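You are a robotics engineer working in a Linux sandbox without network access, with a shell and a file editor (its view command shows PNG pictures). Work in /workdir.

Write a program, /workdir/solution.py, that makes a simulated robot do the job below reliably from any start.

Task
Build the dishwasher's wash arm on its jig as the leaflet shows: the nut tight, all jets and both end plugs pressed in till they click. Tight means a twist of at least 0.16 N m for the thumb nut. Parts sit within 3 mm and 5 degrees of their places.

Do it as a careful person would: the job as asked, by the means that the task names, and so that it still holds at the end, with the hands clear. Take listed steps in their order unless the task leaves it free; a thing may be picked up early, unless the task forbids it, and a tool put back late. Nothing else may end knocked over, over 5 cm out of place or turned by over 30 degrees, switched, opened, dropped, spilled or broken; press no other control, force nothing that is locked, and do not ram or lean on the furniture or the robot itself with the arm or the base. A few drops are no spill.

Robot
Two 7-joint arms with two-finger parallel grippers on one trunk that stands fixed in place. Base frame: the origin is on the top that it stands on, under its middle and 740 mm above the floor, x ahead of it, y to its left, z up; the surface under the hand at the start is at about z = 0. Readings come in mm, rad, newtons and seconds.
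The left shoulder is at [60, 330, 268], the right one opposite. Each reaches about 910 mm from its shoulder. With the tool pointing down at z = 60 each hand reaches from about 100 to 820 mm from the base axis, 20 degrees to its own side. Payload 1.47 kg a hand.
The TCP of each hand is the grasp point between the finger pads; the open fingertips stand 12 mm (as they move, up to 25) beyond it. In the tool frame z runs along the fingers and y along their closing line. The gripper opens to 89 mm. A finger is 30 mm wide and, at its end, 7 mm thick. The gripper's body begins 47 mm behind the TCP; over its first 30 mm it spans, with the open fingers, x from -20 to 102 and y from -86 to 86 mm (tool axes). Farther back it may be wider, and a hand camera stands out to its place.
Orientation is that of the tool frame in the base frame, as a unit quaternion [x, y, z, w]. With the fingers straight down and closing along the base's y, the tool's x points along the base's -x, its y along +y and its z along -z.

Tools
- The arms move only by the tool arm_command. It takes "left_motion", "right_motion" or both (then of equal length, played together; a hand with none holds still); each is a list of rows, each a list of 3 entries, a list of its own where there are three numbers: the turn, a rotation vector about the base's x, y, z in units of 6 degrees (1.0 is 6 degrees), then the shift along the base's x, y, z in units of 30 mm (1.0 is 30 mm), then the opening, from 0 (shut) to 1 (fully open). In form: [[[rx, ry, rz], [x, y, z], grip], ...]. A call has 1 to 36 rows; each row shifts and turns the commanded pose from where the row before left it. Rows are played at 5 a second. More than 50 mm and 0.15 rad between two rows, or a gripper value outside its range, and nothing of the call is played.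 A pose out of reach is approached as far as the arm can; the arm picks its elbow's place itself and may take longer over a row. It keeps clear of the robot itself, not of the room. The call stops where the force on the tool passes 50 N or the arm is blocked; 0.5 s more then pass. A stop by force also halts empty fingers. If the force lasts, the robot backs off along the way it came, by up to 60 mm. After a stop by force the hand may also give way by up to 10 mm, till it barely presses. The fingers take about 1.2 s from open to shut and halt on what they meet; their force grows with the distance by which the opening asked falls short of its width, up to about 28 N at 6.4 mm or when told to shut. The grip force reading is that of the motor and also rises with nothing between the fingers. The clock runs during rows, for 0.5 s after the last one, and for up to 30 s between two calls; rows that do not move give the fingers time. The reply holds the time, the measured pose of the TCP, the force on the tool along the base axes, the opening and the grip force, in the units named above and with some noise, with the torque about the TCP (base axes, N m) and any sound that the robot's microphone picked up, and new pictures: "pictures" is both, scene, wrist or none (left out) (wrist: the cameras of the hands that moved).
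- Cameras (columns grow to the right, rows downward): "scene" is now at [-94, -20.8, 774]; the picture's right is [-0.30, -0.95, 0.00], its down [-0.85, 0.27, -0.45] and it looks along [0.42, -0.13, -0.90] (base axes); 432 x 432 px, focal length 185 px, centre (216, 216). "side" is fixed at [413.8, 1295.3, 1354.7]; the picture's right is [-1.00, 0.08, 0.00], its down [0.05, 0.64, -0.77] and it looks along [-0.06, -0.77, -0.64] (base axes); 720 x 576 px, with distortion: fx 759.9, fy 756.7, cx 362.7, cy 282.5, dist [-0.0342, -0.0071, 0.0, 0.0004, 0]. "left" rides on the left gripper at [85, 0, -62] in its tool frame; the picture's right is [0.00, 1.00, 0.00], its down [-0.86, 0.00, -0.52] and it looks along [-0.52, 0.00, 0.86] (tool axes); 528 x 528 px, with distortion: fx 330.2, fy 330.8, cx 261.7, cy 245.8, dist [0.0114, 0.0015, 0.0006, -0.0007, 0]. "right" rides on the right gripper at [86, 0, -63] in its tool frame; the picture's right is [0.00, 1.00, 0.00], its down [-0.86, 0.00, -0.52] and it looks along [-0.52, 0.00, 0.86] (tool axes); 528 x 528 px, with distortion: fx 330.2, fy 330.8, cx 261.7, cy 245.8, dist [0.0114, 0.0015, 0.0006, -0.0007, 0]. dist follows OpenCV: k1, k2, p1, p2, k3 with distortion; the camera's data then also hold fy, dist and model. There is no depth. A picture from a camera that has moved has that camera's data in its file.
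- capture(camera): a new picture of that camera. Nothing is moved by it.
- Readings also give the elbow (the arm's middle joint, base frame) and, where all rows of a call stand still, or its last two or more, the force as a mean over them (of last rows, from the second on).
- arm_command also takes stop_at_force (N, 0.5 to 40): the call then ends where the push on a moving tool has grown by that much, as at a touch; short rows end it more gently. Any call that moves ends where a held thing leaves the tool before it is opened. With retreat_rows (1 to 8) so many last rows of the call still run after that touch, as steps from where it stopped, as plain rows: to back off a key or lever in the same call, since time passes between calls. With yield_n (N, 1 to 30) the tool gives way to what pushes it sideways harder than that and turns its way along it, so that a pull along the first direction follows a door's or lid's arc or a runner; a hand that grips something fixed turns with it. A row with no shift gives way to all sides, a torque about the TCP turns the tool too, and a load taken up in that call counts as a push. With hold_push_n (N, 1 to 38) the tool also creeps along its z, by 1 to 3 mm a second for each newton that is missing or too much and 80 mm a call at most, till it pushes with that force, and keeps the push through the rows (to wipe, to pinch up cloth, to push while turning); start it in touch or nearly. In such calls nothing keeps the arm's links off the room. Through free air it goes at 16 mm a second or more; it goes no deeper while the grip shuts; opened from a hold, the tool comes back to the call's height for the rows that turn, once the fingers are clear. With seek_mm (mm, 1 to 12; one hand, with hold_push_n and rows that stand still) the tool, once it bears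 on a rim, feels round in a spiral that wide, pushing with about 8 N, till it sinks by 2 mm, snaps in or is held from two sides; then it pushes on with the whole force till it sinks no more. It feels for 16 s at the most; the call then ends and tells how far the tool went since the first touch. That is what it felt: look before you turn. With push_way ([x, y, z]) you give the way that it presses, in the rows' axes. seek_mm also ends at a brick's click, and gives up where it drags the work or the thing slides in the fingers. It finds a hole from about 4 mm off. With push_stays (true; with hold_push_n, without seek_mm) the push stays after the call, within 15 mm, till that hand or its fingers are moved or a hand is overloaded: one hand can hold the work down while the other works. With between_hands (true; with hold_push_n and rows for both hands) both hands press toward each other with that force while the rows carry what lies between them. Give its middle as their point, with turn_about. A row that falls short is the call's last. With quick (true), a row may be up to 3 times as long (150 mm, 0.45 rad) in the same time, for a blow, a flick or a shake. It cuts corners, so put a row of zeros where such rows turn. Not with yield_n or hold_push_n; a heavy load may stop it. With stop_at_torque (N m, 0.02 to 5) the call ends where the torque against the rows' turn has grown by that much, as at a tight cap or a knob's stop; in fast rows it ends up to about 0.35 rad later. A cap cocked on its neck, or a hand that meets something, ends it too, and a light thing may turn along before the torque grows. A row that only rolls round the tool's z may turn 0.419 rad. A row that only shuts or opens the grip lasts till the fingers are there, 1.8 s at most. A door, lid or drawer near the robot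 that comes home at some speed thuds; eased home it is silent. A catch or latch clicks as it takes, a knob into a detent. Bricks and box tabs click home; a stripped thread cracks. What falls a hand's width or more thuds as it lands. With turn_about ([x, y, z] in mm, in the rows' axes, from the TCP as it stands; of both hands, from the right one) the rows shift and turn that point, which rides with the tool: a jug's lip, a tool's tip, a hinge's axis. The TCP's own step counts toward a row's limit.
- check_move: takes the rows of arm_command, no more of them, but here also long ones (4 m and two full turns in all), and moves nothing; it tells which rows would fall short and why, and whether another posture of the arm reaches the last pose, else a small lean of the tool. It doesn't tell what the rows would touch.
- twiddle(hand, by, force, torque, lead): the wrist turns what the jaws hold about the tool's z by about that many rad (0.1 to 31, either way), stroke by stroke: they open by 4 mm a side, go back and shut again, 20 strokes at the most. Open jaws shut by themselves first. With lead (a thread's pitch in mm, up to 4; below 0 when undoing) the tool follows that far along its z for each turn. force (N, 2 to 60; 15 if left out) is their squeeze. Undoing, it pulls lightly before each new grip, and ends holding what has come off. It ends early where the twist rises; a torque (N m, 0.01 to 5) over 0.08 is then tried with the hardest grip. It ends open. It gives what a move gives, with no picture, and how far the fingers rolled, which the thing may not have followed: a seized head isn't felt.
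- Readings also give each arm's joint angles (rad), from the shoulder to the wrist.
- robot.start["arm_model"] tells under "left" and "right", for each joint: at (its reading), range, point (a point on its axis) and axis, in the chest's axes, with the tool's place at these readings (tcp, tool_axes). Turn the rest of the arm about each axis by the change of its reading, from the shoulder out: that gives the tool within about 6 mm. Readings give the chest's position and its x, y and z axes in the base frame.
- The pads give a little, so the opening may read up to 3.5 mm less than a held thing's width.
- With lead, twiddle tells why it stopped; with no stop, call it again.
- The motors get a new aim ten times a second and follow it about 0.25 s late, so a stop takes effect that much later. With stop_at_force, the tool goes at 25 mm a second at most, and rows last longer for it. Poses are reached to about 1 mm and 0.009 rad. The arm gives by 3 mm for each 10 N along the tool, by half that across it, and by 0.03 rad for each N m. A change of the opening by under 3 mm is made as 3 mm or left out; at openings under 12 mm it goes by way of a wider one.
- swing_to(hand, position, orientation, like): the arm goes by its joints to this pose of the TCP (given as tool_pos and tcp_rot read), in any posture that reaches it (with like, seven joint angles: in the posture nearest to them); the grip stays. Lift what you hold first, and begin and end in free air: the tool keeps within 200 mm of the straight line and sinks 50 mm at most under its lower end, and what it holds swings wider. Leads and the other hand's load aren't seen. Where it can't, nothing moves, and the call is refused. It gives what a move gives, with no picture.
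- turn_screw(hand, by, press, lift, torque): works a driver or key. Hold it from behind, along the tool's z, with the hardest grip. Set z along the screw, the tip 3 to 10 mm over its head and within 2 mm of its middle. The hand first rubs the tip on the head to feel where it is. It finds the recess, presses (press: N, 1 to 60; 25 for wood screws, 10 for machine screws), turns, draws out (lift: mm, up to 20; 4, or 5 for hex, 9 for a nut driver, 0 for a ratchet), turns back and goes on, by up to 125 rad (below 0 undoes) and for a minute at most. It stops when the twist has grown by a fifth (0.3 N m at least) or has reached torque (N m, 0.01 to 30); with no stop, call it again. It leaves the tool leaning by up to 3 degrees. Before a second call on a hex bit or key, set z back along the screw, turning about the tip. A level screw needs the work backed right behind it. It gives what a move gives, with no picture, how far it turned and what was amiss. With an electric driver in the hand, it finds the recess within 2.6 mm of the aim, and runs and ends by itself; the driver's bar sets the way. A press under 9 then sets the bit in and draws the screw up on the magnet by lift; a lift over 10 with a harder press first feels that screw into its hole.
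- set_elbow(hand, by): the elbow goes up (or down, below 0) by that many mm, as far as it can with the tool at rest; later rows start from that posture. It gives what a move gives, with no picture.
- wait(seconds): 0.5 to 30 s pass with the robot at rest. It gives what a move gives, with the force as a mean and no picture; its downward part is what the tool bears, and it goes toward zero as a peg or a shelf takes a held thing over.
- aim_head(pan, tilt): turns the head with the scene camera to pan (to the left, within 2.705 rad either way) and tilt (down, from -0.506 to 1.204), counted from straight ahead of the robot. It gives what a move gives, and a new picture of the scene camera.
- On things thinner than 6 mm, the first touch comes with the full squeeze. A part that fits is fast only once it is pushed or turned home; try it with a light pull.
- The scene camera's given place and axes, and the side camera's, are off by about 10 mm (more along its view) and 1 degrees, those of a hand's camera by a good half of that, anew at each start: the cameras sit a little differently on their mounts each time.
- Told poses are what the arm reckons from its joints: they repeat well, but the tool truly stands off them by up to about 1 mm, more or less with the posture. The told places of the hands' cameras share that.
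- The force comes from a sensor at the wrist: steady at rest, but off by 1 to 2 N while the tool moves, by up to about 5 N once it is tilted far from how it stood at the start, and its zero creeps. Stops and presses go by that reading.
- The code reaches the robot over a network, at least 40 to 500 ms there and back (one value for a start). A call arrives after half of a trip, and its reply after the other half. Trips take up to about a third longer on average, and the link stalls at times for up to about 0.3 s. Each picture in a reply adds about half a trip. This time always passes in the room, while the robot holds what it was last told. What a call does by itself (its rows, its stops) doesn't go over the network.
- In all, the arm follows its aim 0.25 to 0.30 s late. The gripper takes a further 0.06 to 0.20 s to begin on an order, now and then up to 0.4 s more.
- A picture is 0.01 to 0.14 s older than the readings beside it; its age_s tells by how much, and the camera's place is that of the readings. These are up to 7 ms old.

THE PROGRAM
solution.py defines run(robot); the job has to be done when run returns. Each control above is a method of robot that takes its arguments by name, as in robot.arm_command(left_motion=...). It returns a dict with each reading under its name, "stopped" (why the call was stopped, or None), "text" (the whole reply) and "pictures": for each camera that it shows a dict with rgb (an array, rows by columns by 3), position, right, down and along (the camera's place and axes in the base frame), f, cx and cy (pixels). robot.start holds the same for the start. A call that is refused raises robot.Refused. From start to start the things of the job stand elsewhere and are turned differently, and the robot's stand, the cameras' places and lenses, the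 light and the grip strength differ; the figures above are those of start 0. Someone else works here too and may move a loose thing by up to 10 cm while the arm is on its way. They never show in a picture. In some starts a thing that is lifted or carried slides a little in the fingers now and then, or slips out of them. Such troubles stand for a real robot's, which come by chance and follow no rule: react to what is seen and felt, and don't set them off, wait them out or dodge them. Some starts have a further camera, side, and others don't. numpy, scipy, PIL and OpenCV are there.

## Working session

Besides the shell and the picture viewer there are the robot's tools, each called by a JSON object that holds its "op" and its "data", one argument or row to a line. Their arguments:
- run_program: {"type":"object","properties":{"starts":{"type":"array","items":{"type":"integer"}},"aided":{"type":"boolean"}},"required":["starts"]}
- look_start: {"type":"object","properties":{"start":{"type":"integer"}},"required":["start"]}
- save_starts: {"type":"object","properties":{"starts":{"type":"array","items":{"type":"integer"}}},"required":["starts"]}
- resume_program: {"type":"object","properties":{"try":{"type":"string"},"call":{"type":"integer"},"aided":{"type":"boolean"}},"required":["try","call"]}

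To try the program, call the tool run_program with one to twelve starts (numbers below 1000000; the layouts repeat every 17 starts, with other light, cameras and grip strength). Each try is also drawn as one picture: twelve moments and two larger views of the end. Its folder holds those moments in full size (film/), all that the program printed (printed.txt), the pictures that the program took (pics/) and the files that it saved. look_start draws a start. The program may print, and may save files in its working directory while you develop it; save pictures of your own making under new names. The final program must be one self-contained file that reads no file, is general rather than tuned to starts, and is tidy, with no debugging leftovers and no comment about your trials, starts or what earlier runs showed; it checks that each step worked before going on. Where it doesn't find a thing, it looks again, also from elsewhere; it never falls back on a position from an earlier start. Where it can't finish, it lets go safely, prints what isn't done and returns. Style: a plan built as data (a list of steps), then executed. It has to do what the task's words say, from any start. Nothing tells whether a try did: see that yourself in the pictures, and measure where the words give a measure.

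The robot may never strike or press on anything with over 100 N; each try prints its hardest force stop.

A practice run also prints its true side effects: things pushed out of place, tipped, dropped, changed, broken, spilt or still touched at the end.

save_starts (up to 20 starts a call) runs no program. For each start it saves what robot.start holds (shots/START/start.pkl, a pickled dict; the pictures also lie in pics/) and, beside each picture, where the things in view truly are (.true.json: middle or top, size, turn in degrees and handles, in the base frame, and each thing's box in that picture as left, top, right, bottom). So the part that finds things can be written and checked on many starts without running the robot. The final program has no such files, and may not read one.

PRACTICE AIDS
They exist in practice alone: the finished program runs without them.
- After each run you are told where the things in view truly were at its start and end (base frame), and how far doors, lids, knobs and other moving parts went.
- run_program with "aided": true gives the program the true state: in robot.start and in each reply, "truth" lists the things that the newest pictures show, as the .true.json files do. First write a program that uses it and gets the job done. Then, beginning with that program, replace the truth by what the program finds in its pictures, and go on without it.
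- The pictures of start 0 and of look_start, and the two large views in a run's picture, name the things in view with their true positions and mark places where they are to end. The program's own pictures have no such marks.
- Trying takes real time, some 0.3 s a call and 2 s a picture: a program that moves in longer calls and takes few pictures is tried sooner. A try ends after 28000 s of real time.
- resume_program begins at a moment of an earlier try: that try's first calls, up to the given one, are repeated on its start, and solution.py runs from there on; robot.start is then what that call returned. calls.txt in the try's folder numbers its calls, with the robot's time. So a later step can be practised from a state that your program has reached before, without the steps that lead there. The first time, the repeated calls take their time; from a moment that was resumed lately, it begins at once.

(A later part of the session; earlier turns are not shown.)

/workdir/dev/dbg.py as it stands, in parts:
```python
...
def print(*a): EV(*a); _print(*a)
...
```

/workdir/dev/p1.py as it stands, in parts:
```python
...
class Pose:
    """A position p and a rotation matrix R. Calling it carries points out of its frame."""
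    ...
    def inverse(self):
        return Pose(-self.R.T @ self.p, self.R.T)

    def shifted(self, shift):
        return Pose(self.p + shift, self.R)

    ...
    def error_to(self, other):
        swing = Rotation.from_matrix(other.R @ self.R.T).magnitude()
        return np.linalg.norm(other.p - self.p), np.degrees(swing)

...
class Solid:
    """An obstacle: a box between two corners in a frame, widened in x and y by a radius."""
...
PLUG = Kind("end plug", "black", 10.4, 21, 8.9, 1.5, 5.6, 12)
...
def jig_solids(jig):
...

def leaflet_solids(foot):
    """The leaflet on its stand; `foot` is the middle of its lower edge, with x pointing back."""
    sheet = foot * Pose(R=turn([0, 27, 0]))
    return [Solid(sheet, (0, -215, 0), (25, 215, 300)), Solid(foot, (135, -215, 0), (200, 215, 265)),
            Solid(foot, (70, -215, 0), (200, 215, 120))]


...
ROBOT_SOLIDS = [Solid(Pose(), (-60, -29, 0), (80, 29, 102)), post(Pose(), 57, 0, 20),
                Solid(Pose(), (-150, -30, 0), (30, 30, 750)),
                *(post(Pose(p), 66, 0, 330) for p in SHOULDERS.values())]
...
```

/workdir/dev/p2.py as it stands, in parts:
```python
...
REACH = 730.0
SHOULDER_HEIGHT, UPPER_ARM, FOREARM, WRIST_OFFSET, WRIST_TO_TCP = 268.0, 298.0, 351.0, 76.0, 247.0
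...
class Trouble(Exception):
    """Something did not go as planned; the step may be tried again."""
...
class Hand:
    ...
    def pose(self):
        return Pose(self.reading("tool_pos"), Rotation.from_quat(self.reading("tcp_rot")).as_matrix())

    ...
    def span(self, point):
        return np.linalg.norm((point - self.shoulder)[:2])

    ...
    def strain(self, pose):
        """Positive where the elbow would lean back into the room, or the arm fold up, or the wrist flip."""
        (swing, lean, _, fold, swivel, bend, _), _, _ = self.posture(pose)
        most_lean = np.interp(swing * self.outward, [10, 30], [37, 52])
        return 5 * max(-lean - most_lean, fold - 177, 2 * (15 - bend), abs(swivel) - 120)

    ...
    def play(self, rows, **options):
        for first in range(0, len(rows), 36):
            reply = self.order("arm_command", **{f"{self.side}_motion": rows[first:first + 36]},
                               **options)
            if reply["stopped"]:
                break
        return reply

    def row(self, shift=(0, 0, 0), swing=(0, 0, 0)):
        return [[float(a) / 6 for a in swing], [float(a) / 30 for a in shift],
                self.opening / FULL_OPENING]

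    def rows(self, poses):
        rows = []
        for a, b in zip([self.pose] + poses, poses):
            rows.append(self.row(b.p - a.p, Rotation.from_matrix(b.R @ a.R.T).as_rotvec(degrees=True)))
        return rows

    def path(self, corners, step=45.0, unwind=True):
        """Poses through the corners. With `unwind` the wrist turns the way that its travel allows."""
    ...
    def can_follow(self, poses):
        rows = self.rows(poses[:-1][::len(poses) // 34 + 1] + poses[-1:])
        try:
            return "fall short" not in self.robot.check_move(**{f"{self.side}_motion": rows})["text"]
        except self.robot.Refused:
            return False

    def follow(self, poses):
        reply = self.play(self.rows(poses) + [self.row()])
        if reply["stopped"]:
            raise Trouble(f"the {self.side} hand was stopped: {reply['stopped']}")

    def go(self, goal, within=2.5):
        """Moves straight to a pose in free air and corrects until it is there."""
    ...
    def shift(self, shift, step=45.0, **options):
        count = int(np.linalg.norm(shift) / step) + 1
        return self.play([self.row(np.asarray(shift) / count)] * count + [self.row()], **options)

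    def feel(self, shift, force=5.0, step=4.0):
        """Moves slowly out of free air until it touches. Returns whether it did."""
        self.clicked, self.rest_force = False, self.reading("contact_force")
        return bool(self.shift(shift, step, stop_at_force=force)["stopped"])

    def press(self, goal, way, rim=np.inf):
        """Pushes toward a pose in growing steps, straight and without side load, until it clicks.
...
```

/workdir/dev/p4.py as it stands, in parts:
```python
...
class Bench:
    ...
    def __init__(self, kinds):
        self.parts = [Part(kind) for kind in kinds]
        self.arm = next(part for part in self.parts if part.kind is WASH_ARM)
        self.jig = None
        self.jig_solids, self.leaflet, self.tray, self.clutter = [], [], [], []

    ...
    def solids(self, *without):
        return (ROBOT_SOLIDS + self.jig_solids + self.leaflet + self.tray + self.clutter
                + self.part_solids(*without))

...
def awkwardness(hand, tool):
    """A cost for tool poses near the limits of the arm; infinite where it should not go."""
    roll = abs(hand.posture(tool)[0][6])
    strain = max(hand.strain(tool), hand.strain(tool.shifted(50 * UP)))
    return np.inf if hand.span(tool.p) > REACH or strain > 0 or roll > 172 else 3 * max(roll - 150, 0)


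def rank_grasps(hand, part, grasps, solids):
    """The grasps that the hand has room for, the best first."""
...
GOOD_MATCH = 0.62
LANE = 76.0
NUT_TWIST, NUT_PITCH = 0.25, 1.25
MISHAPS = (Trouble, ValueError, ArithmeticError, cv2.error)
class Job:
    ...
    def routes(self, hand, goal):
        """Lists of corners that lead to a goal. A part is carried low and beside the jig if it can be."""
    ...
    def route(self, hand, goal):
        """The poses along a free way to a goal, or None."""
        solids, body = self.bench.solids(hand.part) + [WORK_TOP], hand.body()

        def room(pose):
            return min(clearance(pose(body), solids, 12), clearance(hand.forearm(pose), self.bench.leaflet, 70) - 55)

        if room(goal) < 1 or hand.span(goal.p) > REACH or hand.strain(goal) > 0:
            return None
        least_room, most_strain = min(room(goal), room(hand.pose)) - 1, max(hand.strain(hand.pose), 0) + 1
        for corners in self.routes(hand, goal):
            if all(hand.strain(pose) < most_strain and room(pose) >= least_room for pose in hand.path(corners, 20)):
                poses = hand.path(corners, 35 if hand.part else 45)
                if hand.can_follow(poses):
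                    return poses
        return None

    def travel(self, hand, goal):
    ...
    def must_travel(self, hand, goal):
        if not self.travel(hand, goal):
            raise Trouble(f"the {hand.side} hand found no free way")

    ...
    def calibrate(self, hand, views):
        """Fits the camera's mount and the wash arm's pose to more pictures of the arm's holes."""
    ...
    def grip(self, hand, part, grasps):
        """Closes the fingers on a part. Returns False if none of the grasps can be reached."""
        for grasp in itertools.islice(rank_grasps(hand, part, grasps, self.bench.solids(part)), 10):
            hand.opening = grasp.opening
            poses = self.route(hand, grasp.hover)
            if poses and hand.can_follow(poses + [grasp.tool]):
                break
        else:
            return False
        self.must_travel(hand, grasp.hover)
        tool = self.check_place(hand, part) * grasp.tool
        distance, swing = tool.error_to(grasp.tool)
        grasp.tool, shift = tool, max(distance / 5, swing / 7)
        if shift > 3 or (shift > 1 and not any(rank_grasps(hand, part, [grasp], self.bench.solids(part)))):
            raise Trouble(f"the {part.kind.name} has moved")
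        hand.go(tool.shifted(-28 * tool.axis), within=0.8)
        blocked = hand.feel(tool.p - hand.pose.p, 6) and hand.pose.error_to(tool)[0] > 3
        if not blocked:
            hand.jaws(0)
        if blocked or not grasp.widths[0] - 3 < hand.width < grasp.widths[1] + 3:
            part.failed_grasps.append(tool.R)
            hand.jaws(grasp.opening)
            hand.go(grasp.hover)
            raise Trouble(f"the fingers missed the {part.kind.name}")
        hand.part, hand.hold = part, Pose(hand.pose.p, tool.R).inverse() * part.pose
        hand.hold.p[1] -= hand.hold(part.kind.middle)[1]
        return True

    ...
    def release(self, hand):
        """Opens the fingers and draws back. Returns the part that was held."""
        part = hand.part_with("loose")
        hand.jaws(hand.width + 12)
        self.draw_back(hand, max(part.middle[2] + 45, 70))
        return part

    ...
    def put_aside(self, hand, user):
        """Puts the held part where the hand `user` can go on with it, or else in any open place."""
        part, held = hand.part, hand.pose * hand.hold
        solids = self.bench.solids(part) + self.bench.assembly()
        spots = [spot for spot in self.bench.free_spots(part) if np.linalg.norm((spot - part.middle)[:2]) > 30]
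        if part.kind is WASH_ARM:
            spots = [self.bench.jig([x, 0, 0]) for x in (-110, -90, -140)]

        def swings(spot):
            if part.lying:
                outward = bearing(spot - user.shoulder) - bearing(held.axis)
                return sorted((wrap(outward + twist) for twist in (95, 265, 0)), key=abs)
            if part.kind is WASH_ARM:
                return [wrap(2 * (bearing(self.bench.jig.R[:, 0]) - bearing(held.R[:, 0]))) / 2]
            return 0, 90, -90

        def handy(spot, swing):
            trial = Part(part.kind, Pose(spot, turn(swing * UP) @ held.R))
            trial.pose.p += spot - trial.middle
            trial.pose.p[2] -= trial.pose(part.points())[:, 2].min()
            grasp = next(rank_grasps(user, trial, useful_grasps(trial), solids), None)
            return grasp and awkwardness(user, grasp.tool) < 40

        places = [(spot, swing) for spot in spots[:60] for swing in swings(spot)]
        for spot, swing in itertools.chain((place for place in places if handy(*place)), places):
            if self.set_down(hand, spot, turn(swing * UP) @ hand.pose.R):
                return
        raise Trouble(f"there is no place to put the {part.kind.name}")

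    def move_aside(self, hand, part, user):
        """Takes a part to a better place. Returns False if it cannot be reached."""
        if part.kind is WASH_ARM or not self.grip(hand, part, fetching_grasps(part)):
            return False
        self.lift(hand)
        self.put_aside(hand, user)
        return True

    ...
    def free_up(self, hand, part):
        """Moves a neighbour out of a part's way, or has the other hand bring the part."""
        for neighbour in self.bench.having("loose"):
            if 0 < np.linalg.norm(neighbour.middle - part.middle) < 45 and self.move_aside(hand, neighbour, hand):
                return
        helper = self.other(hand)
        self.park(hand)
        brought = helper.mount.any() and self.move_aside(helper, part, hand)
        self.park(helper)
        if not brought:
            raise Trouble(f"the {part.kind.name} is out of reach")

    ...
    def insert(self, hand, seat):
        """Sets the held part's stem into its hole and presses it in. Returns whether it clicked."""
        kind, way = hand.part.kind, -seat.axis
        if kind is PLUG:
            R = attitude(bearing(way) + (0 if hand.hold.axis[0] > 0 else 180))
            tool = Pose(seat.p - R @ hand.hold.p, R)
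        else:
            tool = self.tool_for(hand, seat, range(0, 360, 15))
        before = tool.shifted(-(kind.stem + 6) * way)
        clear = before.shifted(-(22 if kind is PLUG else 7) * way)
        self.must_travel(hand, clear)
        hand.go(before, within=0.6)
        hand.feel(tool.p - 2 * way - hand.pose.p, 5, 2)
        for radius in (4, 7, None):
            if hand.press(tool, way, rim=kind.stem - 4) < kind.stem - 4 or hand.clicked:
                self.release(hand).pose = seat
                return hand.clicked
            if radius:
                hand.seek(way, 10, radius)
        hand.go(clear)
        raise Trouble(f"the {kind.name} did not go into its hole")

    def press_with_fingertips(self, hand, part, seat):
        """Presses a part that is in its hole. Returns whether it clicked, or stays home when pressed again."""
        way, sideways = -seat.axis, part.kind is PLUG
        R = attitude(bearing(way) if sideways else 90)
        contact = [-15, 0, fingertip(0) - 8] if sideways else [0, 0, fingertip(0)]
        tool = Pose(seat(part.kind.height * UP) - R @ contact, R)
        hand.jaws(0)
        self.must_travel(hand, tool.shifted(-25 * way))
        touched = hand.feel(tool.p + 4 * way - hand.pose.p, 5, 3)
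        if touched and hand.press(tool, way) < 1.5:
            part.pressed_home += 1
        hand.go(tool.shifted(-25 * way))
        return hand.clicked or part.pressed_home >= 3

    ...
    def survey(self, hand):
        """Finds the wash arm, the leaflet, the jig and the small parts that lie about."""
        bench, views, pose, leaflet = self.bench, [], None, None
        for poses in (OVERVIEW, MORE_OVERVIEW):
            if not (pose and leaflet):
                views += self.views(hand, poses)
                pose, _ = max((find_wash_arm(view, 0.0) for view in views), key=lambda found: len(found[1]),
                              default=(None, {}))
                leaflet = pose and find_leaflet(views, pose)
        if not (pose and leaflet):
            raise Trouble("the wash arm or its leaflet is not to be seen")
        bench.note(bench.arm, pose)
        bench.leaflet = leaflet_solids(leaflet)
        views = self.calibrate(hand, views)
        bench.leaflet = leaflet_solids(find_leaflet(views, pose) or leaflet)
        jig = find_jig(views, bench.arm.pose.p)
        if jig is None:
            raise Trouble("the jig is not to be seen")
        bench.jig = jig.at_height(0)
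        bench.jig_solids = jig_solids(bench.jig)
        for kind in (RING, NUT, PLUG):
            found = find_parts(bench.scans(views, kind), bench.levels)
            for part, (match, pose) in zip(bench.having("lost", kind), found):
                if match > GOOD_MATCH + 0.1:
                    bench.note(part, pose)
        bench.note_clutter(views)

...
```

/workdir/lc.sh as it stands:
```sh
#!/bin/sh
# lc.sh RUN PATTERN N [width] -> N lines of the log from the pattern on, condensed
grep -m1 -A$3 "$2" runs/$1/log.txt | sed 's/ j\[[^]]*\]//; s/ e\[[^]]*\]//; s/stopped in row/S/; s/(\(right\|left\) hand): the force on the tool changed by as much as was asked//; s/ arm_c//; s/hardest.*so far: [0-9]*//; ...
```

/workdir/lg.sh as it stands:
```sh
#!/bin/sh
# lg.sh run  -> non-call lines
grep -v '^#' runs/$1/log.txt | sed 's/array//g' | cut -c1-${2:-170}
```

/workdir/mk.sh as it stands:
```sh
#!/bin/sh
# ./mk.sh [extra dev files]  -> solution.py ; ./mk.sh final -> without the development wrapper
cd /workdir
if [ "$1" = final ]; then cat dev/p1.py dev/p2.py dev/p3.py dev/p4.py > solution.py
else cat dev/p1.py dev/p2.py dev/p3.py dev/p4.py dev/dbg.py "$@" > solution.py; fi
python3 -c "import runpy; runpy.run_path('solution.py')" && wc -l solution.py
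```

```bash
cd /workdir; python3 - <<'E'
def sub(f,a,b):
    s=open(f).read(); assert s.count(a)==1,(f,a,s.count(a)); open(f,'w').write(s.replace(a,b))
def between(f,a,b,new):
    s=open(f).read(); i=s.index(a); j=s.index(b,i); open(f,'w').write(s[:i]+new+s[j:])
P='dev/p4.py'
sub('dev/p2.py','''        reply = self.play(self.rows(poses) + [self.row()])
        if reply["stopped"]:
            raise Trouble(f"the {self.side} hand was stopped: {reply['stopped']}")
''','''        """Moves through some poses. If it is stopped, it backs off along them."""
        way = [self.pose] + poses
        stopped = self.play(self.rows(poses) + [self.row()])["stopped"]
        if stopped:
            reached = np.argmin([sum(self.pose.error_to(pose)) for pose in way])
            self.play(self.rows(self.path(way[reached::-1][:3], 20, unwind=False)))
            raise Trouble(f"the {self.side} hand was stopped: {stopped}")
''')
sub('dev/p1.py','''def leaflet_solids(foot):''','''def wall_solid(jig):
    """The work top ends at a wall, beyond the jets' tray."""
    return Solid(jig, (-700, -600, 0), (700, -465, 900))


def leaflet_solids(foot):''')
sub(P,'''        return (ROBOT_SOLIDS + self.jig_solids + self.leaflet + self.tray + self.clutter
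''','''        return (ROBOT_SOLIDS + self.jig_solids + self.leaflet + self.tray + self.clutter + self.wall
''')
sub(P,'self.jig_solids, self.leaflet, self.tray, self.clutter = [], [], [], []','self.jig_solids, self.leaflet, self.tray, self.clutter, self.wall = [], [], [], [], []')
sub(P,'''        bench.jig_solids = jig_solids(bench.jig)
''','''        bench.jig_solids, bench.wall = jig_solids(bench.jig), [wall_solid(bench.jig)]
''')
sub(P,'''        places = [(spot, swing) for spot in spots[:60] for swing in swings(spot)]
        for spot, swing in itertools.chain((place for place in places if handy(*place)), places):''','''        places = [(spot, swing) for spot in spots for swing in swings(spot)]
        for spot, swing in itertools.chain(itertools.islice((p for p in places if handy(*p)), 40), places[:120]):''')
sub(P,'''    return np.inf if hand.span(tool.p) > REACH or strain > 0 or roll > 172 else 3 * max(roll - 150, 0)
''','''    if hand.span(tool.p) > REACH or strain > 0 or roll > 172:
        return np.inf
    other_shoulder = hand.shoulder * [1, -1, 1]
    crowding = 205 - np.linalg.norm((tool.p - WRIST_TO_TCP * tool.axis - other_shoulder)[:2])
    return 3 * max(roll - 150, 0) + max(crowding, 0)
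''')
between(P,'        for grasp in itertools.islice(rank_grasps(hand, part, grasps, self.bench.solids(part)), 10):','        self.must_travel(hand, grasp.hover)','''        refused = []
        for grasp in rank_grasps(hand, part, grasps, self.bench.solids(part)):
            if len(refused) < 25 and all(grasp.tool.error_to(other)[1] > 10 for other in refused):
                hand.opening = grasp.opening
                poses = self.route(hand, grasp.hover)
                if poses and hand.can_follow(poses + [grasp.tool]):
                    break
                refused.append(grasp.tool)
        else:
            return False
        part.failed_grasps.append(grasp.tool.R)
''')
sub(P,'''            part.failed_grasps.append(tool.R)
''','')
sub(P,'''        hand.part, hand.hold = part, Pose(hand.pose.p, tool.R).inverse() * part.pose
''','''        part.failed_grasps.clear()
        hand.part, hand.hold = part, Pose(hand.pose.p, tool.R).inverse() * part.pose
''')
sub(P,'''        for corners in self.routes(hand, goal):
            if all(hand.strain(pose) < most_strain and room(pose) >= least_room for pose in hand.path(corners, 20)):
                poses = hand.path(corners, 35 if hand.part else 45)
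                if hand.can_follow(poses):
                    return poses
        return None
''','''        free = (hand.path(corners, 35 if hand.part else 45) for corners in self.routes(hand, goal) if all(
            hand.strain(pose) < most_strain and room(pose) >= least_room for pose in hand.path(corners, 20)))
        return next(filter(hand.can_follow, free), None)
''')
sub(P,'''        brought = helper.mount.any() and self.move_aside(helper, part, hand)
''','''        if not helper.mount.any():
            self.calibrate(helper, [])
        brought = self.move_aside(helper, part, hand)
''')
between(P,'        before = tool.shifted(-(kind.stem + 6) * way)','    def press_with_fingertips','''        clear, rim = tool.shifted(-(kind.stem + (28 if kind is PLUG else 13)) * way), kind.stem - 4
        self.must_travel(hand, clear)
        for across, along in PROBES:
            aim = tool.shifted(across * tool.R[:, 1] + along * np.cross(way, tool.R[:, 1]))
            hand.go(aim.shifted(-(rim + 9) * way), within=0.6)
            hand.feel(aim.p - 2 * way - hand.pose.p, 5, 2)
            gap = hand.press(aim, way, rim)
            if hand.clicked or (gap < rim and np.linalg.norm(np.cross(hand.pose.p - aim.p, way)) < 4):
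                self.release(hand).pose = seat
                return hand.clicked
            hand.shift(-(max(rim - gap, 0) + 6) * way)
            if gap < rim:
                break
            rim = max(rim, gap - 4)
        hand.go(clear)
        raise Trouble(f"the {kind.name} did not go into its hole")

''')
sub(P,'''LANE = 76.0
''','''PROBES = sorted(((1.4 * i, 1.4 * j) for i in range(-2, 3) for j in range(-3, 4)),
                key=lambda probe: np.hypot(1.3 * probe[0], probe[1]))[:23]
PROBES.insert(3, (0, 0))
LANE = 76.0
''')
sub(P,'''        """Sets the held part's stem into its hole and presses it in. Returns whether it clicked."""''','''        """Dabs the held part's stem round its hole until it enters, and presses. Returns whether it clicked."""''')
E
sed -i 's/^SEED=1/SEED=2/' dev/inj.py; ./mk.sh dev/inj.py; python3 -c "
exec(open('/workdir/dev/off.py').read()); print(np.round(PROBES,1).tolist())"
```

```text
1872 solution.py
[[0.0, 0.0], [0.0, -1.4], [0.0, 1.4], [0.0, 0.0], [-1.4, 0.0], [1.4, 0.0], [-1.4, -1.4], [-1.4, 1.4], [1.4, -1.4], [1.4, 1.4], [0.0, -2.8], [0.0, 2.8], [-1.4, -2.8], [-1.4, 2.8], [1.4, -2.8], [1.4, 2.8], [-2.8, 0.0], [2.8, 0.0], [-2.8, -1.4], [-2.8, 1.4], [2.8, -1.4], [2.8, 1.4], [0.0, -4.2], [0.0, 4.2]]
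```

{"op": "run_program", "data": {
  "starts": [44,46,47,48,49,50],
  "aided": true
}}

```text
start 44: the program ran to its end; ended at 1379 s after 934 calls; force stops 0; side effects: none; picture: runs/020_start44/film.png
truly, at the start (base frame, mm): wash arm middle [213.0, -230.0, 12.0], turned -93.0 degrees; bearing ring middle [170.0, 29.0, 5.0], turned -56.0 degrees; bearing ring middle [277.0, 16.0, 5.0], turned -149.0 degrees; blue jet middle [249.0, -468.0, 19.0], turned -90.0 degrees; blue jet middle [293.0, -512.0, 19.0], turned -90.0 degrees; blue jet middle [337.0, -468.0, 19.0], turned -90.0 degrees; blue jet middle [337.0, -512.0, 19.0], turned -90.0 degrees; blue jet middle [381.0, -468.0, 19.0], turned -90.0 degrees; blue jet middle [249.0, -512.0, 19.0], turned -90.0 degrees; orange jet middle [293.0, -468.0, 19.0], turned -90.0 degrees; orange jet middle [381.0, -512.0, 19.0], turned -90.0 degrees; end plug middle [426.0, 75.0, 10.0], turned -100.0 degrees; end plug middle [493.0, 64.0, 10.0], turned -92.0 degrees; thumb nut middle [233.0, 81.0, 9.0], turned 56.0 degrees; wash arm leaflet middle [539.0, -221.0, 133.0], turned -90.0 degrees
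truly, at the end (base frame, mm): wash arm middle [331.0, -200.0, 51.0], turned -90.0 degrees; bearing ring middle [330.0, -200.0, 68.0], turned -55.0 degrees; blue jet middle [331.0, -277.0, 66.0], turned -89.0 degrees; blue jet middle [331.0, -242.0, 66.0], turned -26.0 degrees; blue jet middle [331.0, -312.0, 66.0], turned -89.0 degrees; orange jet middle [328.0, -469.0, 29.0], turned -74.0 degrees; orange jet middle [381.0, -512.0, 19.0], turned -90.0 degrees; end plug middle [426.0, 75.0, 10.0], turned -100.0 degrees; thumb nut middle [330.0, -200.0, 82.0], turned -114.0 degrees; pan support middle [345.0, 300.0, 31.0], turned -70.0 degrees; spill ring middle [345.0, 459.0, 9.0], turned -90.0 degrees; wash arm leaflet middle [539.0, -221.0, 133.0], turned -90.0 degrees; small burner head middle [178.0, 390.0, 13.0], turned 75.0 degrees; large burner cap middle [178.0, 480.0, 8.0], turned -90.0 degrees
lower ring: the fingers missed the bearing ring
lower ring: the bearing ring is not where it was
wash arm: the wash arm slipped out
blue jet at 112 mm: the blue jet slipped out
blue jet at 112 mm: the blue jet slipped out
orange jet at 152 mm: the orange jet slipped out
orange jet at 152 mm: the orange jet is not where it was
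orange jet at 152 mm: the orange jet is not where it was
orange jet at 152 mm: the orange jet is not where it was
orange jet at 152 mm: the orange jet is not where it was
orange jet at 152 mm: the orange jet is not where it was
orange jet at 152 mm: the orange jet is not where it was
orange jet at 152 mm: the orange jet is not where it was
orange jet at 152 mm: the orange jet is not where it was
orange jet at 152 mm: the orange jet is not where it was
orange jet at 152 mm: the orange jet is not where it was
orange jet at 152 mm: the orange jet is not where it was
orange jet at 152 mm: the orange jet is not where it was
orange jet at 152 mm: the orange jet is not where it was
orange jet at 152 mm: the orange jet is not where it was
Not done: orange jet at 152 mm, orange jet at -152 mm, end plug at 190 mm, end plug at -190 mm

start 46: the program ran to its end; ended at 1238 s after 690 calls; force stops 4, the hardest at 65 N; side effects: none; picture: runs/020_start46/film.png
truly, at the start (base frame, mm): wash arm middle [246.0, -266.0, 12.0], turned 101.0 degrees; bearing ring middle [73.0, -106.0, 5.0], turned 88.0 degrees; bearing ring middle [436.0, 1.0, 5.0], turned 66.0 degrees; blue jet middle [299.0, -518.0, 19.0], turned -90.0 degrees; blue jet middle [343.0, -562.0, 19.0], turned -90.0 degrees; blue jet middle [387.0, -518.0, 19.0], turned -90.0 degrees; blue jet middle [387.0, -562.0, 19.0], turned -90.0 degrees; blue jet middle [431.0, -518.0, 19.0], turned -90.0 degrees; blue jet middle [299.0, -562.0, 19.0], turned -90.0 degrees; orange jet middle [343.0, -518.0, 19.0], turned -90.0 degrees; orange jet middle [431.0, -562.0, 19.0], turned -90.0 degrees; end plug middle [363.0, -42.0, 10.0], turned -123.0 degrees; end plug middle [460.0, 86.0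, 10.0], turned -86.0 degrees; thumb nut middle [451.0, -122.0, 9.0], turned -125.0 degrees; wash arm leaflet middle [604.0, -248.0, 133.0], turned -86.0 degrees; pan support middle [395.0, 250.0, 31.0], turned -70.0 degrees
truly, at the end (base frame, mm): wash arm middle [381.0, -250.0, 51.0], turned 90.0 degrees; bearing ring middle [380.0, -250.0, 68.0], turned 88.0 degrees; bearing ring middle [380.0, -250.0, 35.0], turned 66.0 degrees; blue jet middle [381.0, -208.0, 66.0], turned 0.0 degrees; blue jet middle [381.0, -327.0, 66.0], turned -90.0 degrees; blue jet middle [381.0, -138.0, 66.0], turned -180.0 degrees; blue jet middle [381.0, -292.0, 66.0], turned -30.0 degrees; blue jet middle [381.0, -173.0, 66.0], turned -90.0 degrees; blue jet middle [381.0, -362.0, 66.0], turned -74.0 degrees; orange jet middle [371.0, -519.0, 29.0], turned -90.0 degrees; orange jet middle [431.0, -562.0, 19.0], turned -90.0 degrees; end plug middle [363.0, -42.0, 10.0], turned -123.0 degrees; end plug middle [460.0, 86.0, 10.0], turned -86.0 degrees; thumb nut middle [380.0, -250.0, 82.0], turned -46.0 degrees; spill ring middle [395.0, 409.0, 9.0], turned -90.0 degrees; pan support middle [395.0, 250.0, 31.0], turned -70.0 degrees
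thumb nut: the nut is not tight
thumb nut: the left hand was stopped: stopped in row 2 (left hand): the force on the tool passed its limit at 50 N (the readings are from after the stop); the commanded pose is now the measured one
thumb nut: the left hand was stopped: stopped in row 3 (left hand): the force on the tool passed its limit at 65 N (the readings are from after the stop); the commanded pose is now the measured one
thumb nut: the left hand was stopped: stopped in row 3 (left hand): the force on the tool passed its limit at 61 N (the readings are from after the stop); the commanded pose is now the measured one
thumb nut: the left hand was stopped: stopped in row 2 (left hand): the force on the tool passed its limit at 50 N (the readings are from after the stop); the commanded pose is now the measured one
thumb nut: the thumb nut slipped out
orange jet at 152 mm: the orange jet slipped out
orange jet at 152 mm: the orange jet is not where it was
orange jet at 152 mm: the orange jet is not where it was
orange jet at 152 mm: the orange jet is not where it was
orange jet at 152 mm: the orange jet is not where it was
orange jet at 152 mm: the orange jet is not where it was
orange jet at 152 mm: the orange jet is not where it was
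orange jet at 152 mm: the orange jet is not where it was
orange jet at 152 mm: the orange jet is not where it was
orange jet at 152 mm: the orange jet is not where it was
orange jet at 152 mm: the orange jet is not where it was
orange jet at 152 mm: the orange jet is not where it was
orange jet at 152 mm: the orange jet is not where it was
orange jet at 152 mm: the orange jet is not where it was
orange jet at 152 mm: the orange jet is not where it was
Not done: orange jet at 152 mm, orange jet at -152 mm, end plug at 190 mm, end plug at -190 mm

start 47: the program ran to its end; ended at 1307 s after 833 calls; force stops 0; side effects: none; picture: runs/020_start47/film.png
truly, at the start (base frame, mm): wash arm middle [230.0, -235.0, 12.0], turned -95.0 degrees; bearing ring middle [115.0, -83.0, 5.0], turned -78.0 degrees; bearing ring middle [484.0, 146.0, 5.0], turned 172.0 degrees; blue jet middle [249.0, -468.0, 19.0], turned -90.0 degrees; blue jet middle [293.0, -512.0, 19.0], turned -90.0 degrees; blue jet middle [337.0, -468.0, 19.0], turned -90.0 degrees; blue jet middle [337.0, -512.0, 19.0], turned -90.0 degrees; blue jet middle [381.0, -468.0, 19.0], turned -90.0 degrees; blue jet middle [249.0, -512.0, 19.0], turned -90.0 degrees; orange jet middle [293.0, -468.0, 19.0], turned -90.0 degrees; orange jet middle [381.0, -512.0, 19.0], turned -90.0 degrees; end plug middle [499.0, -30.0, 10.0], turned -104.0 degrees; end plug middle [444.0, 32.0, 10.0], turned -98.0 degrees; thumb nut middle [292.0, 54.0, 9.0], turned 67.0 degrees; wash arm leaflet middle [567.0, -296.0, 133.0], turned -92.0 degrees; pan support middle [345.0, 300.0, 31.0], turned -70.0 degrees
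truly, at the end (base frame, mm): wash arm middle [330.0, -201.0, 51.0], turned -90.0 degrees; bearing ring middle [330.0, -200.0, 35.0], turned -78.0 degrees; bearing ring middle [330.0, -200.0, 68.0], turned 171.0 degrees; blue jet middle [330.0, -159.0, 66.0], turned -1.0 degrees; blue jet middle [329.0, -278.0, 66.0], turned 87.0 degrees; blue jet middle [331.0, -89.0, 66.0], turned -93.0 degrees; blue jet middle [330.0, -243.0, 66.0], turned -30.0 degrees; blue jet middle [330.0, -124.0, 66.0], turned -91.0 degrees; blue jet middle [329.0, -313.0, 66.0], turned -91.0 degrees; orange jet middle [321.0, -466.0, 29.0], turned -90.0 degrees; orange jet middle [381.0, -512.0, 19.0], turned -90.0 degrees; end plug middle [499.0, -30.0, 10.0], turned -104.0 degrees; end plug middle [444.0, 32.0, 10.0], turned -98.0 degrees; thumb nut middle [330.0, -200.0, 82.0], turned 73.0 degrees; pan support middle [345.0, 300.0, 31.0], turned -70.0 degrees; wash arm leaflet middle [567.0, -296.0, 133.0], turned -92.0 degrees
blue jet at 112 mm: the blue jet slipped out
blue jet at -77 mm: the blue jet slipped out
orange jet at 152 mm: the orange jet slipped out
orange jet at 152 mm: the orange jet is not where it was
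orange jet at 152 mm: the orange jet is not where it was
orange jet at 152 mm: the orange jet is not where it was
orange jet at 152 mm: the orange jet is not where it was
orange jet at 152 mm: the orange jet is not where it was
orange jet at 152 mm: the orange jet is not where it was
orange jet at 152 mm: the orange jet is not where it was
orange jet at 152 mm: the orange jet is not where it was
orange jet at 152 mm: the orange jet is not where it was
orange jet at 152 mm: the orange jet is not where it was
orange jet at 152 mm: the orange jet is not where it was
orange jet at 152 mm: the orange jet is not where it was
orange jet at 152 mm: the orange jet is not where it was
orange jet at 152 mm: the orange jet is not where it was
Not done: orange jet at 152 mm, orange jet at -152 mm, end plug at 190 mm, end plug at -190 mm

start 48: the program ran to its end; ended at 1175 s after 656 calls; force stops 0; side effects: none; picture: runs/020_start48/film.png
truly, at the start (base frame, mm): wash arm middle [229.0, -254.0, 12.0], turned -91.0 degrees; bearing ring middle [366.0, -13.0, 5.0], turned -20.0 degrees; bearing ring middle [338.0, -65.0, 5.0], turned 87.0 degrees; blue jet middle [299.0, -518.0, 19.0], turned -90.0 degrees; blue jet middle [343.0, -562.0, 19.0], turned -90.0 degrees; blue jet middle [387.0, -518.0, 19.0], turned -90.0 degrees; blue jet middle [387.0, -562.0, 19.0], turned -90.0 degrees; blue jet middle [431.0, -518.0, 19.0], turned -90.0 degrees; blue jet middle [299.0, -562.0, 19.0], turned -90.0 degrees; orange jet middle [343.0, -518.0, 19.0], turned -90.0 degrees; orange jet middle [431.0, -562.0, 19.0], turned -90.0 degrees; end plug middle [447.0, 14.0, 10.0], turned -120.0 degrees; end plug middle [451.0, 114.0, 10.0], turned -32.0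 degrees; thumb nut middle [459.0, -69.0, 9.0], turned 44.0 degrees; wash arm leaflet middle [625.0, -209.0, 133.0], turned -91.0 degrees; pan support middle [395.0, 250.0, 31.0], turned -70.0 degrees
truly, at the end (base frame, mm): wash arm middle [380.0, -250.0, 51.0], turned -90.0 degrees; bearing ring middle [380.0, -250.0, 35.0], turned -20.0 degrees; bearing ring middle [380.0, -250.0, 68.0], turned 109.0 degrees; blue jet middle [380.0, -208.0, 66.0], turned 90.0 degrees; blue jet middle [380.0, -326.0, 66.0], turned -90.0 degrees; blue jet middle [381.0, -138.0, 66.0], turned 179.0 degrees; blue jet middle [380.0, -291.0, 66.0], turned -31.0 degrees; blue jet middle [380.0, -173.0, 66.0], turned -91.0 degrees; blue jet middle [379.0, -361.0, 66.0], turned -148.0 degrees; orange jet middle [381.0, -98.0, 66.0], turned -91.0 degrees; orange jet middle [379.0, -401.0, 66.0], turned -91.0 degrees; end plug middle [381.0, -55.0, 51.0], turned 179.0 degrees; end plug middle [379.0, -444.0, 51.0], turned 0.0 degrees; thumb nut middle [380.0, -250.0, 82.0], turned 96.0 degrees; spill ring middle [395.0, 409.0, 9.0], turned -90.0 degrees; pan support middle [395.0, 250.0, 31.0], turned -70.0 degrees
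clear the way for the wash arm: the fingers missed the bearing ring
clear the way for the wash arm: the bearing ring is not where it was
blue jet at 42 mm: the blue jet slipped out
blue jet at 42 mm: the right hand did not reach its goal
blue jet at 42 mm: the blue jet slipped out
blue jet at -112 mm: the blue jet slipped out
The wash arm is built.

start 49: the program ran to its end; ended at 1214 s after 620 calls; force stops 0; side effects: none; picture: runs/020_start49/film.png
truly, at the start (base frame, mm): wash arm middle [293.0, -286.0, 12.0], turned -91.0 degrees; bearing ring middle [278.0, 25.0, 5.0], turned 158.0 degrees; bearing ring middle [183.0, -164.0, 5.0], turned 33.0 degrees; blue jet middle [299.0, -518.0, 19.0], turned -90.0 degrees; blue jet middle [343.0, -562.0, 19.0], turned -90.0 degrees; blue jet middle [387.0, -518.0, 19.0], turned -90.0 degrees; blue jet middle [387.0, -562.0, 19.0], turned -90.0 degrees; blue jet middle [431.0, -518.0, 19.0], turned -90.0 degrees; blue jet middle [299.0, -562.0, 19.0], turned -90.0 degrees; orange jet middle [343.0, -518.0, 19.0], turned -90.0 degrees; orange jet middle [431.0, -562.0, 19.0], turned -90.0 degrees; end plug middle [381.0, -75.0, 10.0], turned -94.0 degrees; end plug middle [481.0, 66.0, 10.0], turned -64.0 degrees; thumb nut middle [284.0, 118.0, 9.0], turned -151.0 degrees; wash arm leaflet middle [604.0, -187.0, 133.0], turned -91.0 degrees; pan support middle [395.0, 250.0, 31.0], turned -70.0 degrees
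truly, at the end (base frame, mm): wash arm middle [380.0, -249.0, 51.0], turned -90.0 degrees; bearing ring middle [380.0, -249.0, 68.0], turned 158.0 degrees; blue jet middle [380.0, -326.0, 66.0], turned -90.0 degrees; blue jet middle [380.0, -291.0, 66.0], turned -30.0 degrees; blue jet middle [380.0, -361.0, 66.0], turned -67.0 degrees; orange jet middle [380.0, -401.0, 66.0], turned -90.0 degrees; end plug middle [380.0, -55.0, 51.0], turned -180.0 degrees; end plug middle [380.0, -444.0, 51.0], turned 0.0 degrees; thumb nut middle [380.0, -250.0, 82.0], turned -143.0 degrees; spill ring middle [395.0, 409.0, 9.0], turned -90.0 degrees; pan support middle [395.0, 250.0, 31.0], turned -70.0 degrees; large burner cap middle [228.0, 430.0, 8.0], turned -90.0 degrees; small burner head middle [228.0, 340.0, 13.0], turned 75.0 degrees; wash arm leaflet middle [604.0, -187.0, 133.0], turned -91.0 degrees
blue jet at 77 mm: the blue jet slipped out
blue jet at 77 mm: the blue jet slipped out
blue jet at 77 mm: the blue jet slipped out
end plug at -190 mm: the end plug has moved
end plug at -190 mm: the end plug has moved
The wash arm is built.

start 50: the program ran to its end; ended at 719 s after 355 calls; force stops 0; side effects: none; picture: runs/020_start50/film.png
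truly, at the start (base frame, mm): wash arm middle [197.0, -238.0, 12.0], turned -86.0 degrees; bearing ring middle [186.0, 4.0, 5.0], turned 135.0 degrees; bearing ring middle [470.0, 119.0, 5.0], turned -171.0 degrees; blue jet middle [249.0, -468.0, 19.0], turned -90.0 degrees; blue jet middle [293.0, -512.0, 19.0], turned -90.0 degrees; blue jet middle [337.0, -468.0, 19.0], turned -90.0 degrees; blue jet middle [337.0, -512.0, 19.0], turned -90.0 degrees; blue jet middle [381.0, -468.0, 19.0], turned -90.0 degrees; blue jet middle [249.0, -512.0, 19.0], turned -90.0 degrees; orange jet middle [293.0, -468.0, 19.0], turned -90.0 degrees; orange jet middle [381.0, -512.0, 19.0], turned -90.0 degrees; end plug middle [423.0, 63.0, 10.0], turned -116.0 degrees; end plug middle [399.0, 126.0, 10.0], turned -40.0 degrees; thumb nut middle [238.0, 109.0, 9.0], turned 130.0 degrees; wash arm leaflet middle [533.0, -208.0, 133.0], turned -84.0 degrees
truly, at the end (base frame, mm): wash arm middle [330.0, -200.0, 51.0], turned -90.0 degrees; bearing ring middle [330.0, -200.0, 68.0], turned -142.0 degrees; blue jet middle [547.0, -469.0, 9.0], turned -90.0 degrees; blue jet middle [330.0, -242.0, 66.0], turned -90.0 degrees; blue jet middle [329.0, -277.0, 66.0], turned -90.0 degrees; orange jet middle [293.0, -468.0, 19.0], turned -90.0 degrees; orange jet middle [381.0, -512.0, 19.0], turned -90.0 degrees; end plug middle [423.0, 63.0, 10.0], turned -116.0 degrees; end plug middle [399.0, 126.0, 10.0], turned -40.0 degrees; thumb nut middle [330.0, -200.0, 82.0], turned 133.0 degrees; pan support middle [345.0, 300.0, 31.0], turned -70.0 degrees; spill ring middle [345.0, 459.0, 9.0], turned -90.0 degrees; wash arm leaflet middle [533.0, -208.0, 133.0], turned -84.0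 degrees; small burner head middle [178.0, 390.0, 13.0], turned 75.0 degrees; large burner cap middle [178.0, 480.0, 8.0], turned -90.0 degrees
blue jet at 42 mm: the blue jet slipped out
blue jet at -112 mm: the blue jet is out of reach
blue jet at -112 mm: the blue jet is out of reach
blue jet at -112 mm: the blue jet is out of reach
blue jet at -112 mm: the blue jet is out of reach
blue jet at -112 mm: the blue jet is out of reach
blue jet at -112 mm: the blue jet is out of reach
blue jet at -112 mm: the blue jet is out of reach
blue jet at -112 mm: the blue jet is out of reach
blue jet at -112 mm: the blue jet is out of reach
blue jet at -112 mm: the blue jet is out of reach
blue jet at -112 mm: the blue jet is out of reach
blue jet at -112 mm: the blue jet is out of reach
blue jet at -112 mm: the blue jet is out of reach
blue jet at -112 mm: the blue jet is out of reach
blue jet at -112 mm: the blue jet is out of reach
Not done: blue jet at -112 mm, orange jet at 152 mm, orange jet at -152 mm, end plug at 190 mm, end plug at -190 mm
```

```bash
cd /workdir; for r in 44 47; do ./lg.sh 020_start$r 130 | sed -n '/== orange/,$p' | sed 's/orange jet//g; s/  */ /g' | sed -n 4,16p; done
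```

```text
gripped [ 293.1 -467.3 16. ] ax [0. 0. 1.] tool [90. -0.2 0.4] w 20.9
!! at 152 mm: the slipped out
found 1 0.93[ 324.7 -467.2 16. ]
sight [ 324.7 -467.2 16. ] ax[0. 0. 1.] d[-67.2 -0.5 -39.3] err[ -3.3 1.8 -10. ] tilt0 yaw-74.0
found 2 0.80[ 327.4 -468.7 32. ]
sight [ 327.4 -468.7 32. ] ax[ 0. -0. -1.] d[ 2.7 -1.6 16. ] err[-0.6 0.3 0. ] tilt0 yaw-74.0
found 1 0.88[ 333.7 -466.5 16. ]
sight [ 333.7 -466.5 16. ] ax[0. 0. 1.] d[ 6.3 2.2 -16. ] err[ 5.7 2.5 -10. ] tilt0 yaw-74.0
!! at 152 mm: the is not where it was
found 1 0.94[ 327.5 -466.2 16. ]
sight [ 327.5 -466.2 16. ] ax[0. 0. 1.] d[ 0.1 2.5 -16. ] err[ -0.5 2.8 -10. ] tilt0 yaw-74.0
found 2 0.79[ 327.3 -468.8 32. ]
sight [ 327.3 -468.8 32. ] ax[ 0. -0. -1.] d[-0.2 -2.6 16. ] err[-0.7 0.2 0. ] tilt0 yaw-74.0
gripped [ 292.2 -465.6 16. ] ax [0. 0. 1.] tool [89.9 -0.1 -0.1] w 20.8
!! INJECTED drop of at [ 320.6 -465.6 83.1]
!! at 152 mm: the slipped out
found 1 0.92[ 320.6 -460.8 16. ]
sight [ 320.6 -460.8 16. ] ax[0. 0. 1.] d[ -0. 4.7 -39.8] err[ -0.4 5.2 -10. ] tilt0 yaw-90.0
found 2 0.74[ 320.6 -461.7 32. ]
sight [ 320.6 -461.7 32. ] ax[ 0. -0. -1.] d[-0. -0.9 16. ] err[-0.4 4.3 0. ] tilt0 yaw-90.0
found 1 0.85[ 327.4 -463.8 16. ]
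sight [ 327.4 -463.8 16. ] ax[0. 0. 1.] d[ 6.8 -2.1 -16. ] err[ 6.4 2.2 -10. ] tilt0 yaw-90.0
!! at 152 mm: the is not where it was
found 1 0.91[ 320.6 -461.1 16. ]
sight [ 320.6 -461.1 16. ] ax[0. 0. 1.] d[ 0. 0.6 -16. ] err[ -0.4 4.9 -10. ] tilt0 yaw-90.0
found 2 0.74[ 320.7 -462. 32. ]
```

```bash
cd /workdir; ./lc.sh 020_start46 "== thumb nut" 64 175 | grep -v "capture" | sed -n 9,52p
```

```text
#101 160.7 l n3 p[ 450.7 -122. 75.6] a[15.1 -0.2 0. ] F[ 0. 0.3 -0.1] w35.3
#103 165.4 l n17 p[ 379.6 -250.3 126.3] a[90. 0.1 -0.1] F[-0.2 0.4 -0.2] w35.3
#104 166.7 l n2 p[ 379.5 -250. 122.3] a[90. 0.1 -0.1] F[-0.2 0.1 0. ] w35.3
#105 168.9 l n7 saf=4 p[ 380. -250.2 110.1] a[90.1 0.1 -0.1] F[-0.2 0.3 0.9] w35.3 S 7 
#106 234.7 l twidd n0 by=31 force=20 torque=0.25 lead=1.25 p[ 379.9 -249.8 106.9] a[-50.1 0.2 0.5] F[-0.5 0.4 0.3] w53.3 fingers rolled: 18.151 strokes: 7
#107 299.8 l twidd n0 by=31 force=20 torque=0.25 lead=1.25 p[ 380. -249.6 103.8] a[-60.7 0.2 -0. ] F[-0.3 0.1 0. ] w52.0 fingers rolled: 15.882 strokes: 6
#108 336.0 l twidd n0 by=31 force=20 torque=0.25 lead=1.25 p[ 379.8 -249.7 102.7] a[147.1 -0.8 0.2] F[-0.3 0.3 -0.3] w52.0 fingers rolled: 3.578 strokes: 4 stopped: the twist 
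#109 337.4 l n3 p[ 379.9 -249.2 169.8] a[147.1 -0.9 0.2] F[-0.4 0.4 0. ] w52.0
found thumb nut 1 0.94[ 374.7 -246.8 63. ]
sight thumb nut [ 374.7 -246.8 63. ] ax[0. 0. 1.] d[-5. 2.8 -9. ] err[ -5.3 3.2 -10. ] tilt0 yaw-47.0
!! thumb nut: the nut is not tight
#111 339.6 l n3 p[ 380. -249.1 169.6] a[147.1 -0.8 0.2] F[-0.2 0.5 -0.1] w52.0
#112 340.9 l n2 p[ 380. -249.1 169.6] a[147.1 -0.8 0.2] F[-0.4 0.1 0.1] w52.0
#116 343.8 l n4 p[ 374.3 -247.5 183.8] a[150.1 -0.2 -0.3] F[-0.4 0.4 -0.2] w48.1
found thumb nut 1 0.96[ 375.6 -247.3 63. ]
sight thumb nut [ 375.6 -247.3 63. ] ax[0. 0. 1.] d[ 0.9 -0.5 0. ] err[ -4.4 2.7 -10. ] tilt0 yaw-47.0
#118 345.9 l n3 p[ 375.2 -246.9 119.8] a[150.1 0.2 0.3] F[-0.7 0.2 -0.3] w48.1
#119 348.5 l n9 saf=6 p[ 375.8 -247.2 91.9] a[150.1 0.2 0.3] F[-0.4 0.4 -0.4] w48.1
#120 350.6 l n3 p[ 375.6 -247.2 92. ] a[150. 0.2 0.3] F[-0.3 -0.4 0.2] w34.7
gripped thumb nut [ 375.6 -247.3 63. ] ax [0. 0. 1.] tool [150. 0.2 0.3] w 34.7
#121 351.9 l n2 p[ 372.3 -245.5 99. ] a[149.7 1.3 -0.3] F[-0.7 -0.5 -1.9] w34.7 stops so far: 1, the hardest at 50 N S 2 (left hand): the force on the tool passed its limit at
#122 353.0 l n1 p[ 372.3 -245.5 98.8] a[149.7 0.7 -0. ] F[-11.1 15.6 14. ] w34.7 stops so far: 1, the hardest at 50 N
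!! thumb nut: the left hand was stopped: S 2 (left hand): the force on the tool passed its limit at 50 N (the readings are from after the stop); the commanded pose is now the 
#123 354.3 l n2 p[ 372.4 -245.5 98.9] a[149.7 1.1 -0.1] F[ 1.7 -8.2 -25.8] w34.7 stops so far: 1, the hardest at 50 N
#125 356.6 l n9 p[ 371.2 -245. 98.4] a[150.5 -0.5 -0. ] F[-1.9 1.1 0.1] w34.7 stops so far: 2, the hardest at 65 N S 3 (left hand): the force on the tool passed its limit at 6
#126 357.7 l n1 p[ 371.6 -245.2 98.6] a[149.9 1.1 -0.1] F[-3.1 2.4 -0.4] w34.7 stops so far: 2, the hardest at 65 N
!! thumb nut: the left hand was stopped: S 3 (left hand): the force on the tool passed its limit at 65 N (the readings are from after the stop); the commanded pose is now the 
#127 358.9 l n2 p[ 371.8 -245.1 99.1] a[149.7 1.9 -0.2] F[ 9.4 -19.9 -30.3] w34.7 stops so far: 2, the hardest at 65 N
#129 361.2 l n9 p[ 368.6 -243.5 101.4] a[150.1 1.5 -0.7] F[-7.2 7.8 5.4] w34.7 stops so far: 3, the hardest at 65 N S 3 (left hand): the force on the tool passed its limit at 
#130 362.2 l n1 p[ 369.1 -243.6 101.4] a[149.6 2.1 -0.4] F[-12.9 16.4 11.2] w34.7 stops so far: 3, the hardest at 65 N
!! thumb nut: the left hand was stopped: S 3 (left hand): the force on the tool passed its limit at 61 N (the readings are from after the stop); the commanded pose is now the 
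#131 363.5 l n2 p[ 369.4 -244. 101.7] a[149.5 3. -0.4] F[ -1.5 -5.2 -23.8] w34.7 stops so far: 3, the hardest at 65 N
#133 365.7 l n8 p[ 366.9 -242.6 105.7] a[149.9 2.2 -0.8] F[-2.2 1.9 0.9] w34.7 stops so far: 4, the hardest at 65 N S 2 (left hand): the force on the tool passed its limit at 
#134 366.8 l n1 p[ 367.3 -242.8 105.7] a[149.9 3.1 -0.6] F[-9.1 12.1 10.1] w34.7 stops so far: 4, the hardest at 65 N
!! thumb nut: the left hand was stopped: S 2 (left hand): the force on the tool passed its limit at 50 N (the readings are from after the stop); the commanded pose is now the 
#135 368.0 l n2 p[ 367.5 -242.7 107.2] a[149.6 3.9 -0.6] F[ 0.3 -4.9 -18.6] w34.7 stops so far: 4, the hardest at 65 N
#137 370.7 l n8 p[ 319.3 -248.3 121.7] a[149.7 2.8 -0.4] F[-0.6 0.3 -0.3] w0.0 stops so far: 4, the hardest at 65 N S 3 (left hand): the held thing left the tool
!! thumb nut: the thumb nut slipped out
#138 373.0 l n3 p[ 319.2 -248.3 121.8] a[149.7 2.8 -0.4] F[-0.5 0.3 -0.2] w40.0 stops so far: 4, the hardest at 65 N
#139 374.2 l n2 p[ 319.1 -248.2 135.3] a[149.7 2.8 -0.4] F[-0.7 0.2 -0.3] w40.0 stops so far: 4, the hardest at 65 N
#141 379.4 l n16 p[ 313.9 -252.8 206.2] a[ 54.1 -18.2 -0.2] F[-0.5 0.1 -0.4] w88.7 stops so far: 4, the hardest at 65 N
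#142 381.1 l swing n0 p[ 314.1 -253. 206.8] a[ 54.1 -18.1 -0.2] F[-0.7 0.2 -0.9] w88.7 stops so far: 4, the hardest at 65 N
found thumb nut 1 0.96[ 380. -249.1 72. ]
sight thumb nut [ 380. -249.1 72. ] ax[0. 0. 1.] d[ 61.9 -1.7 -20.7] err[ 0. 0.9 -1. ] tilt0 yaw-29.0
```

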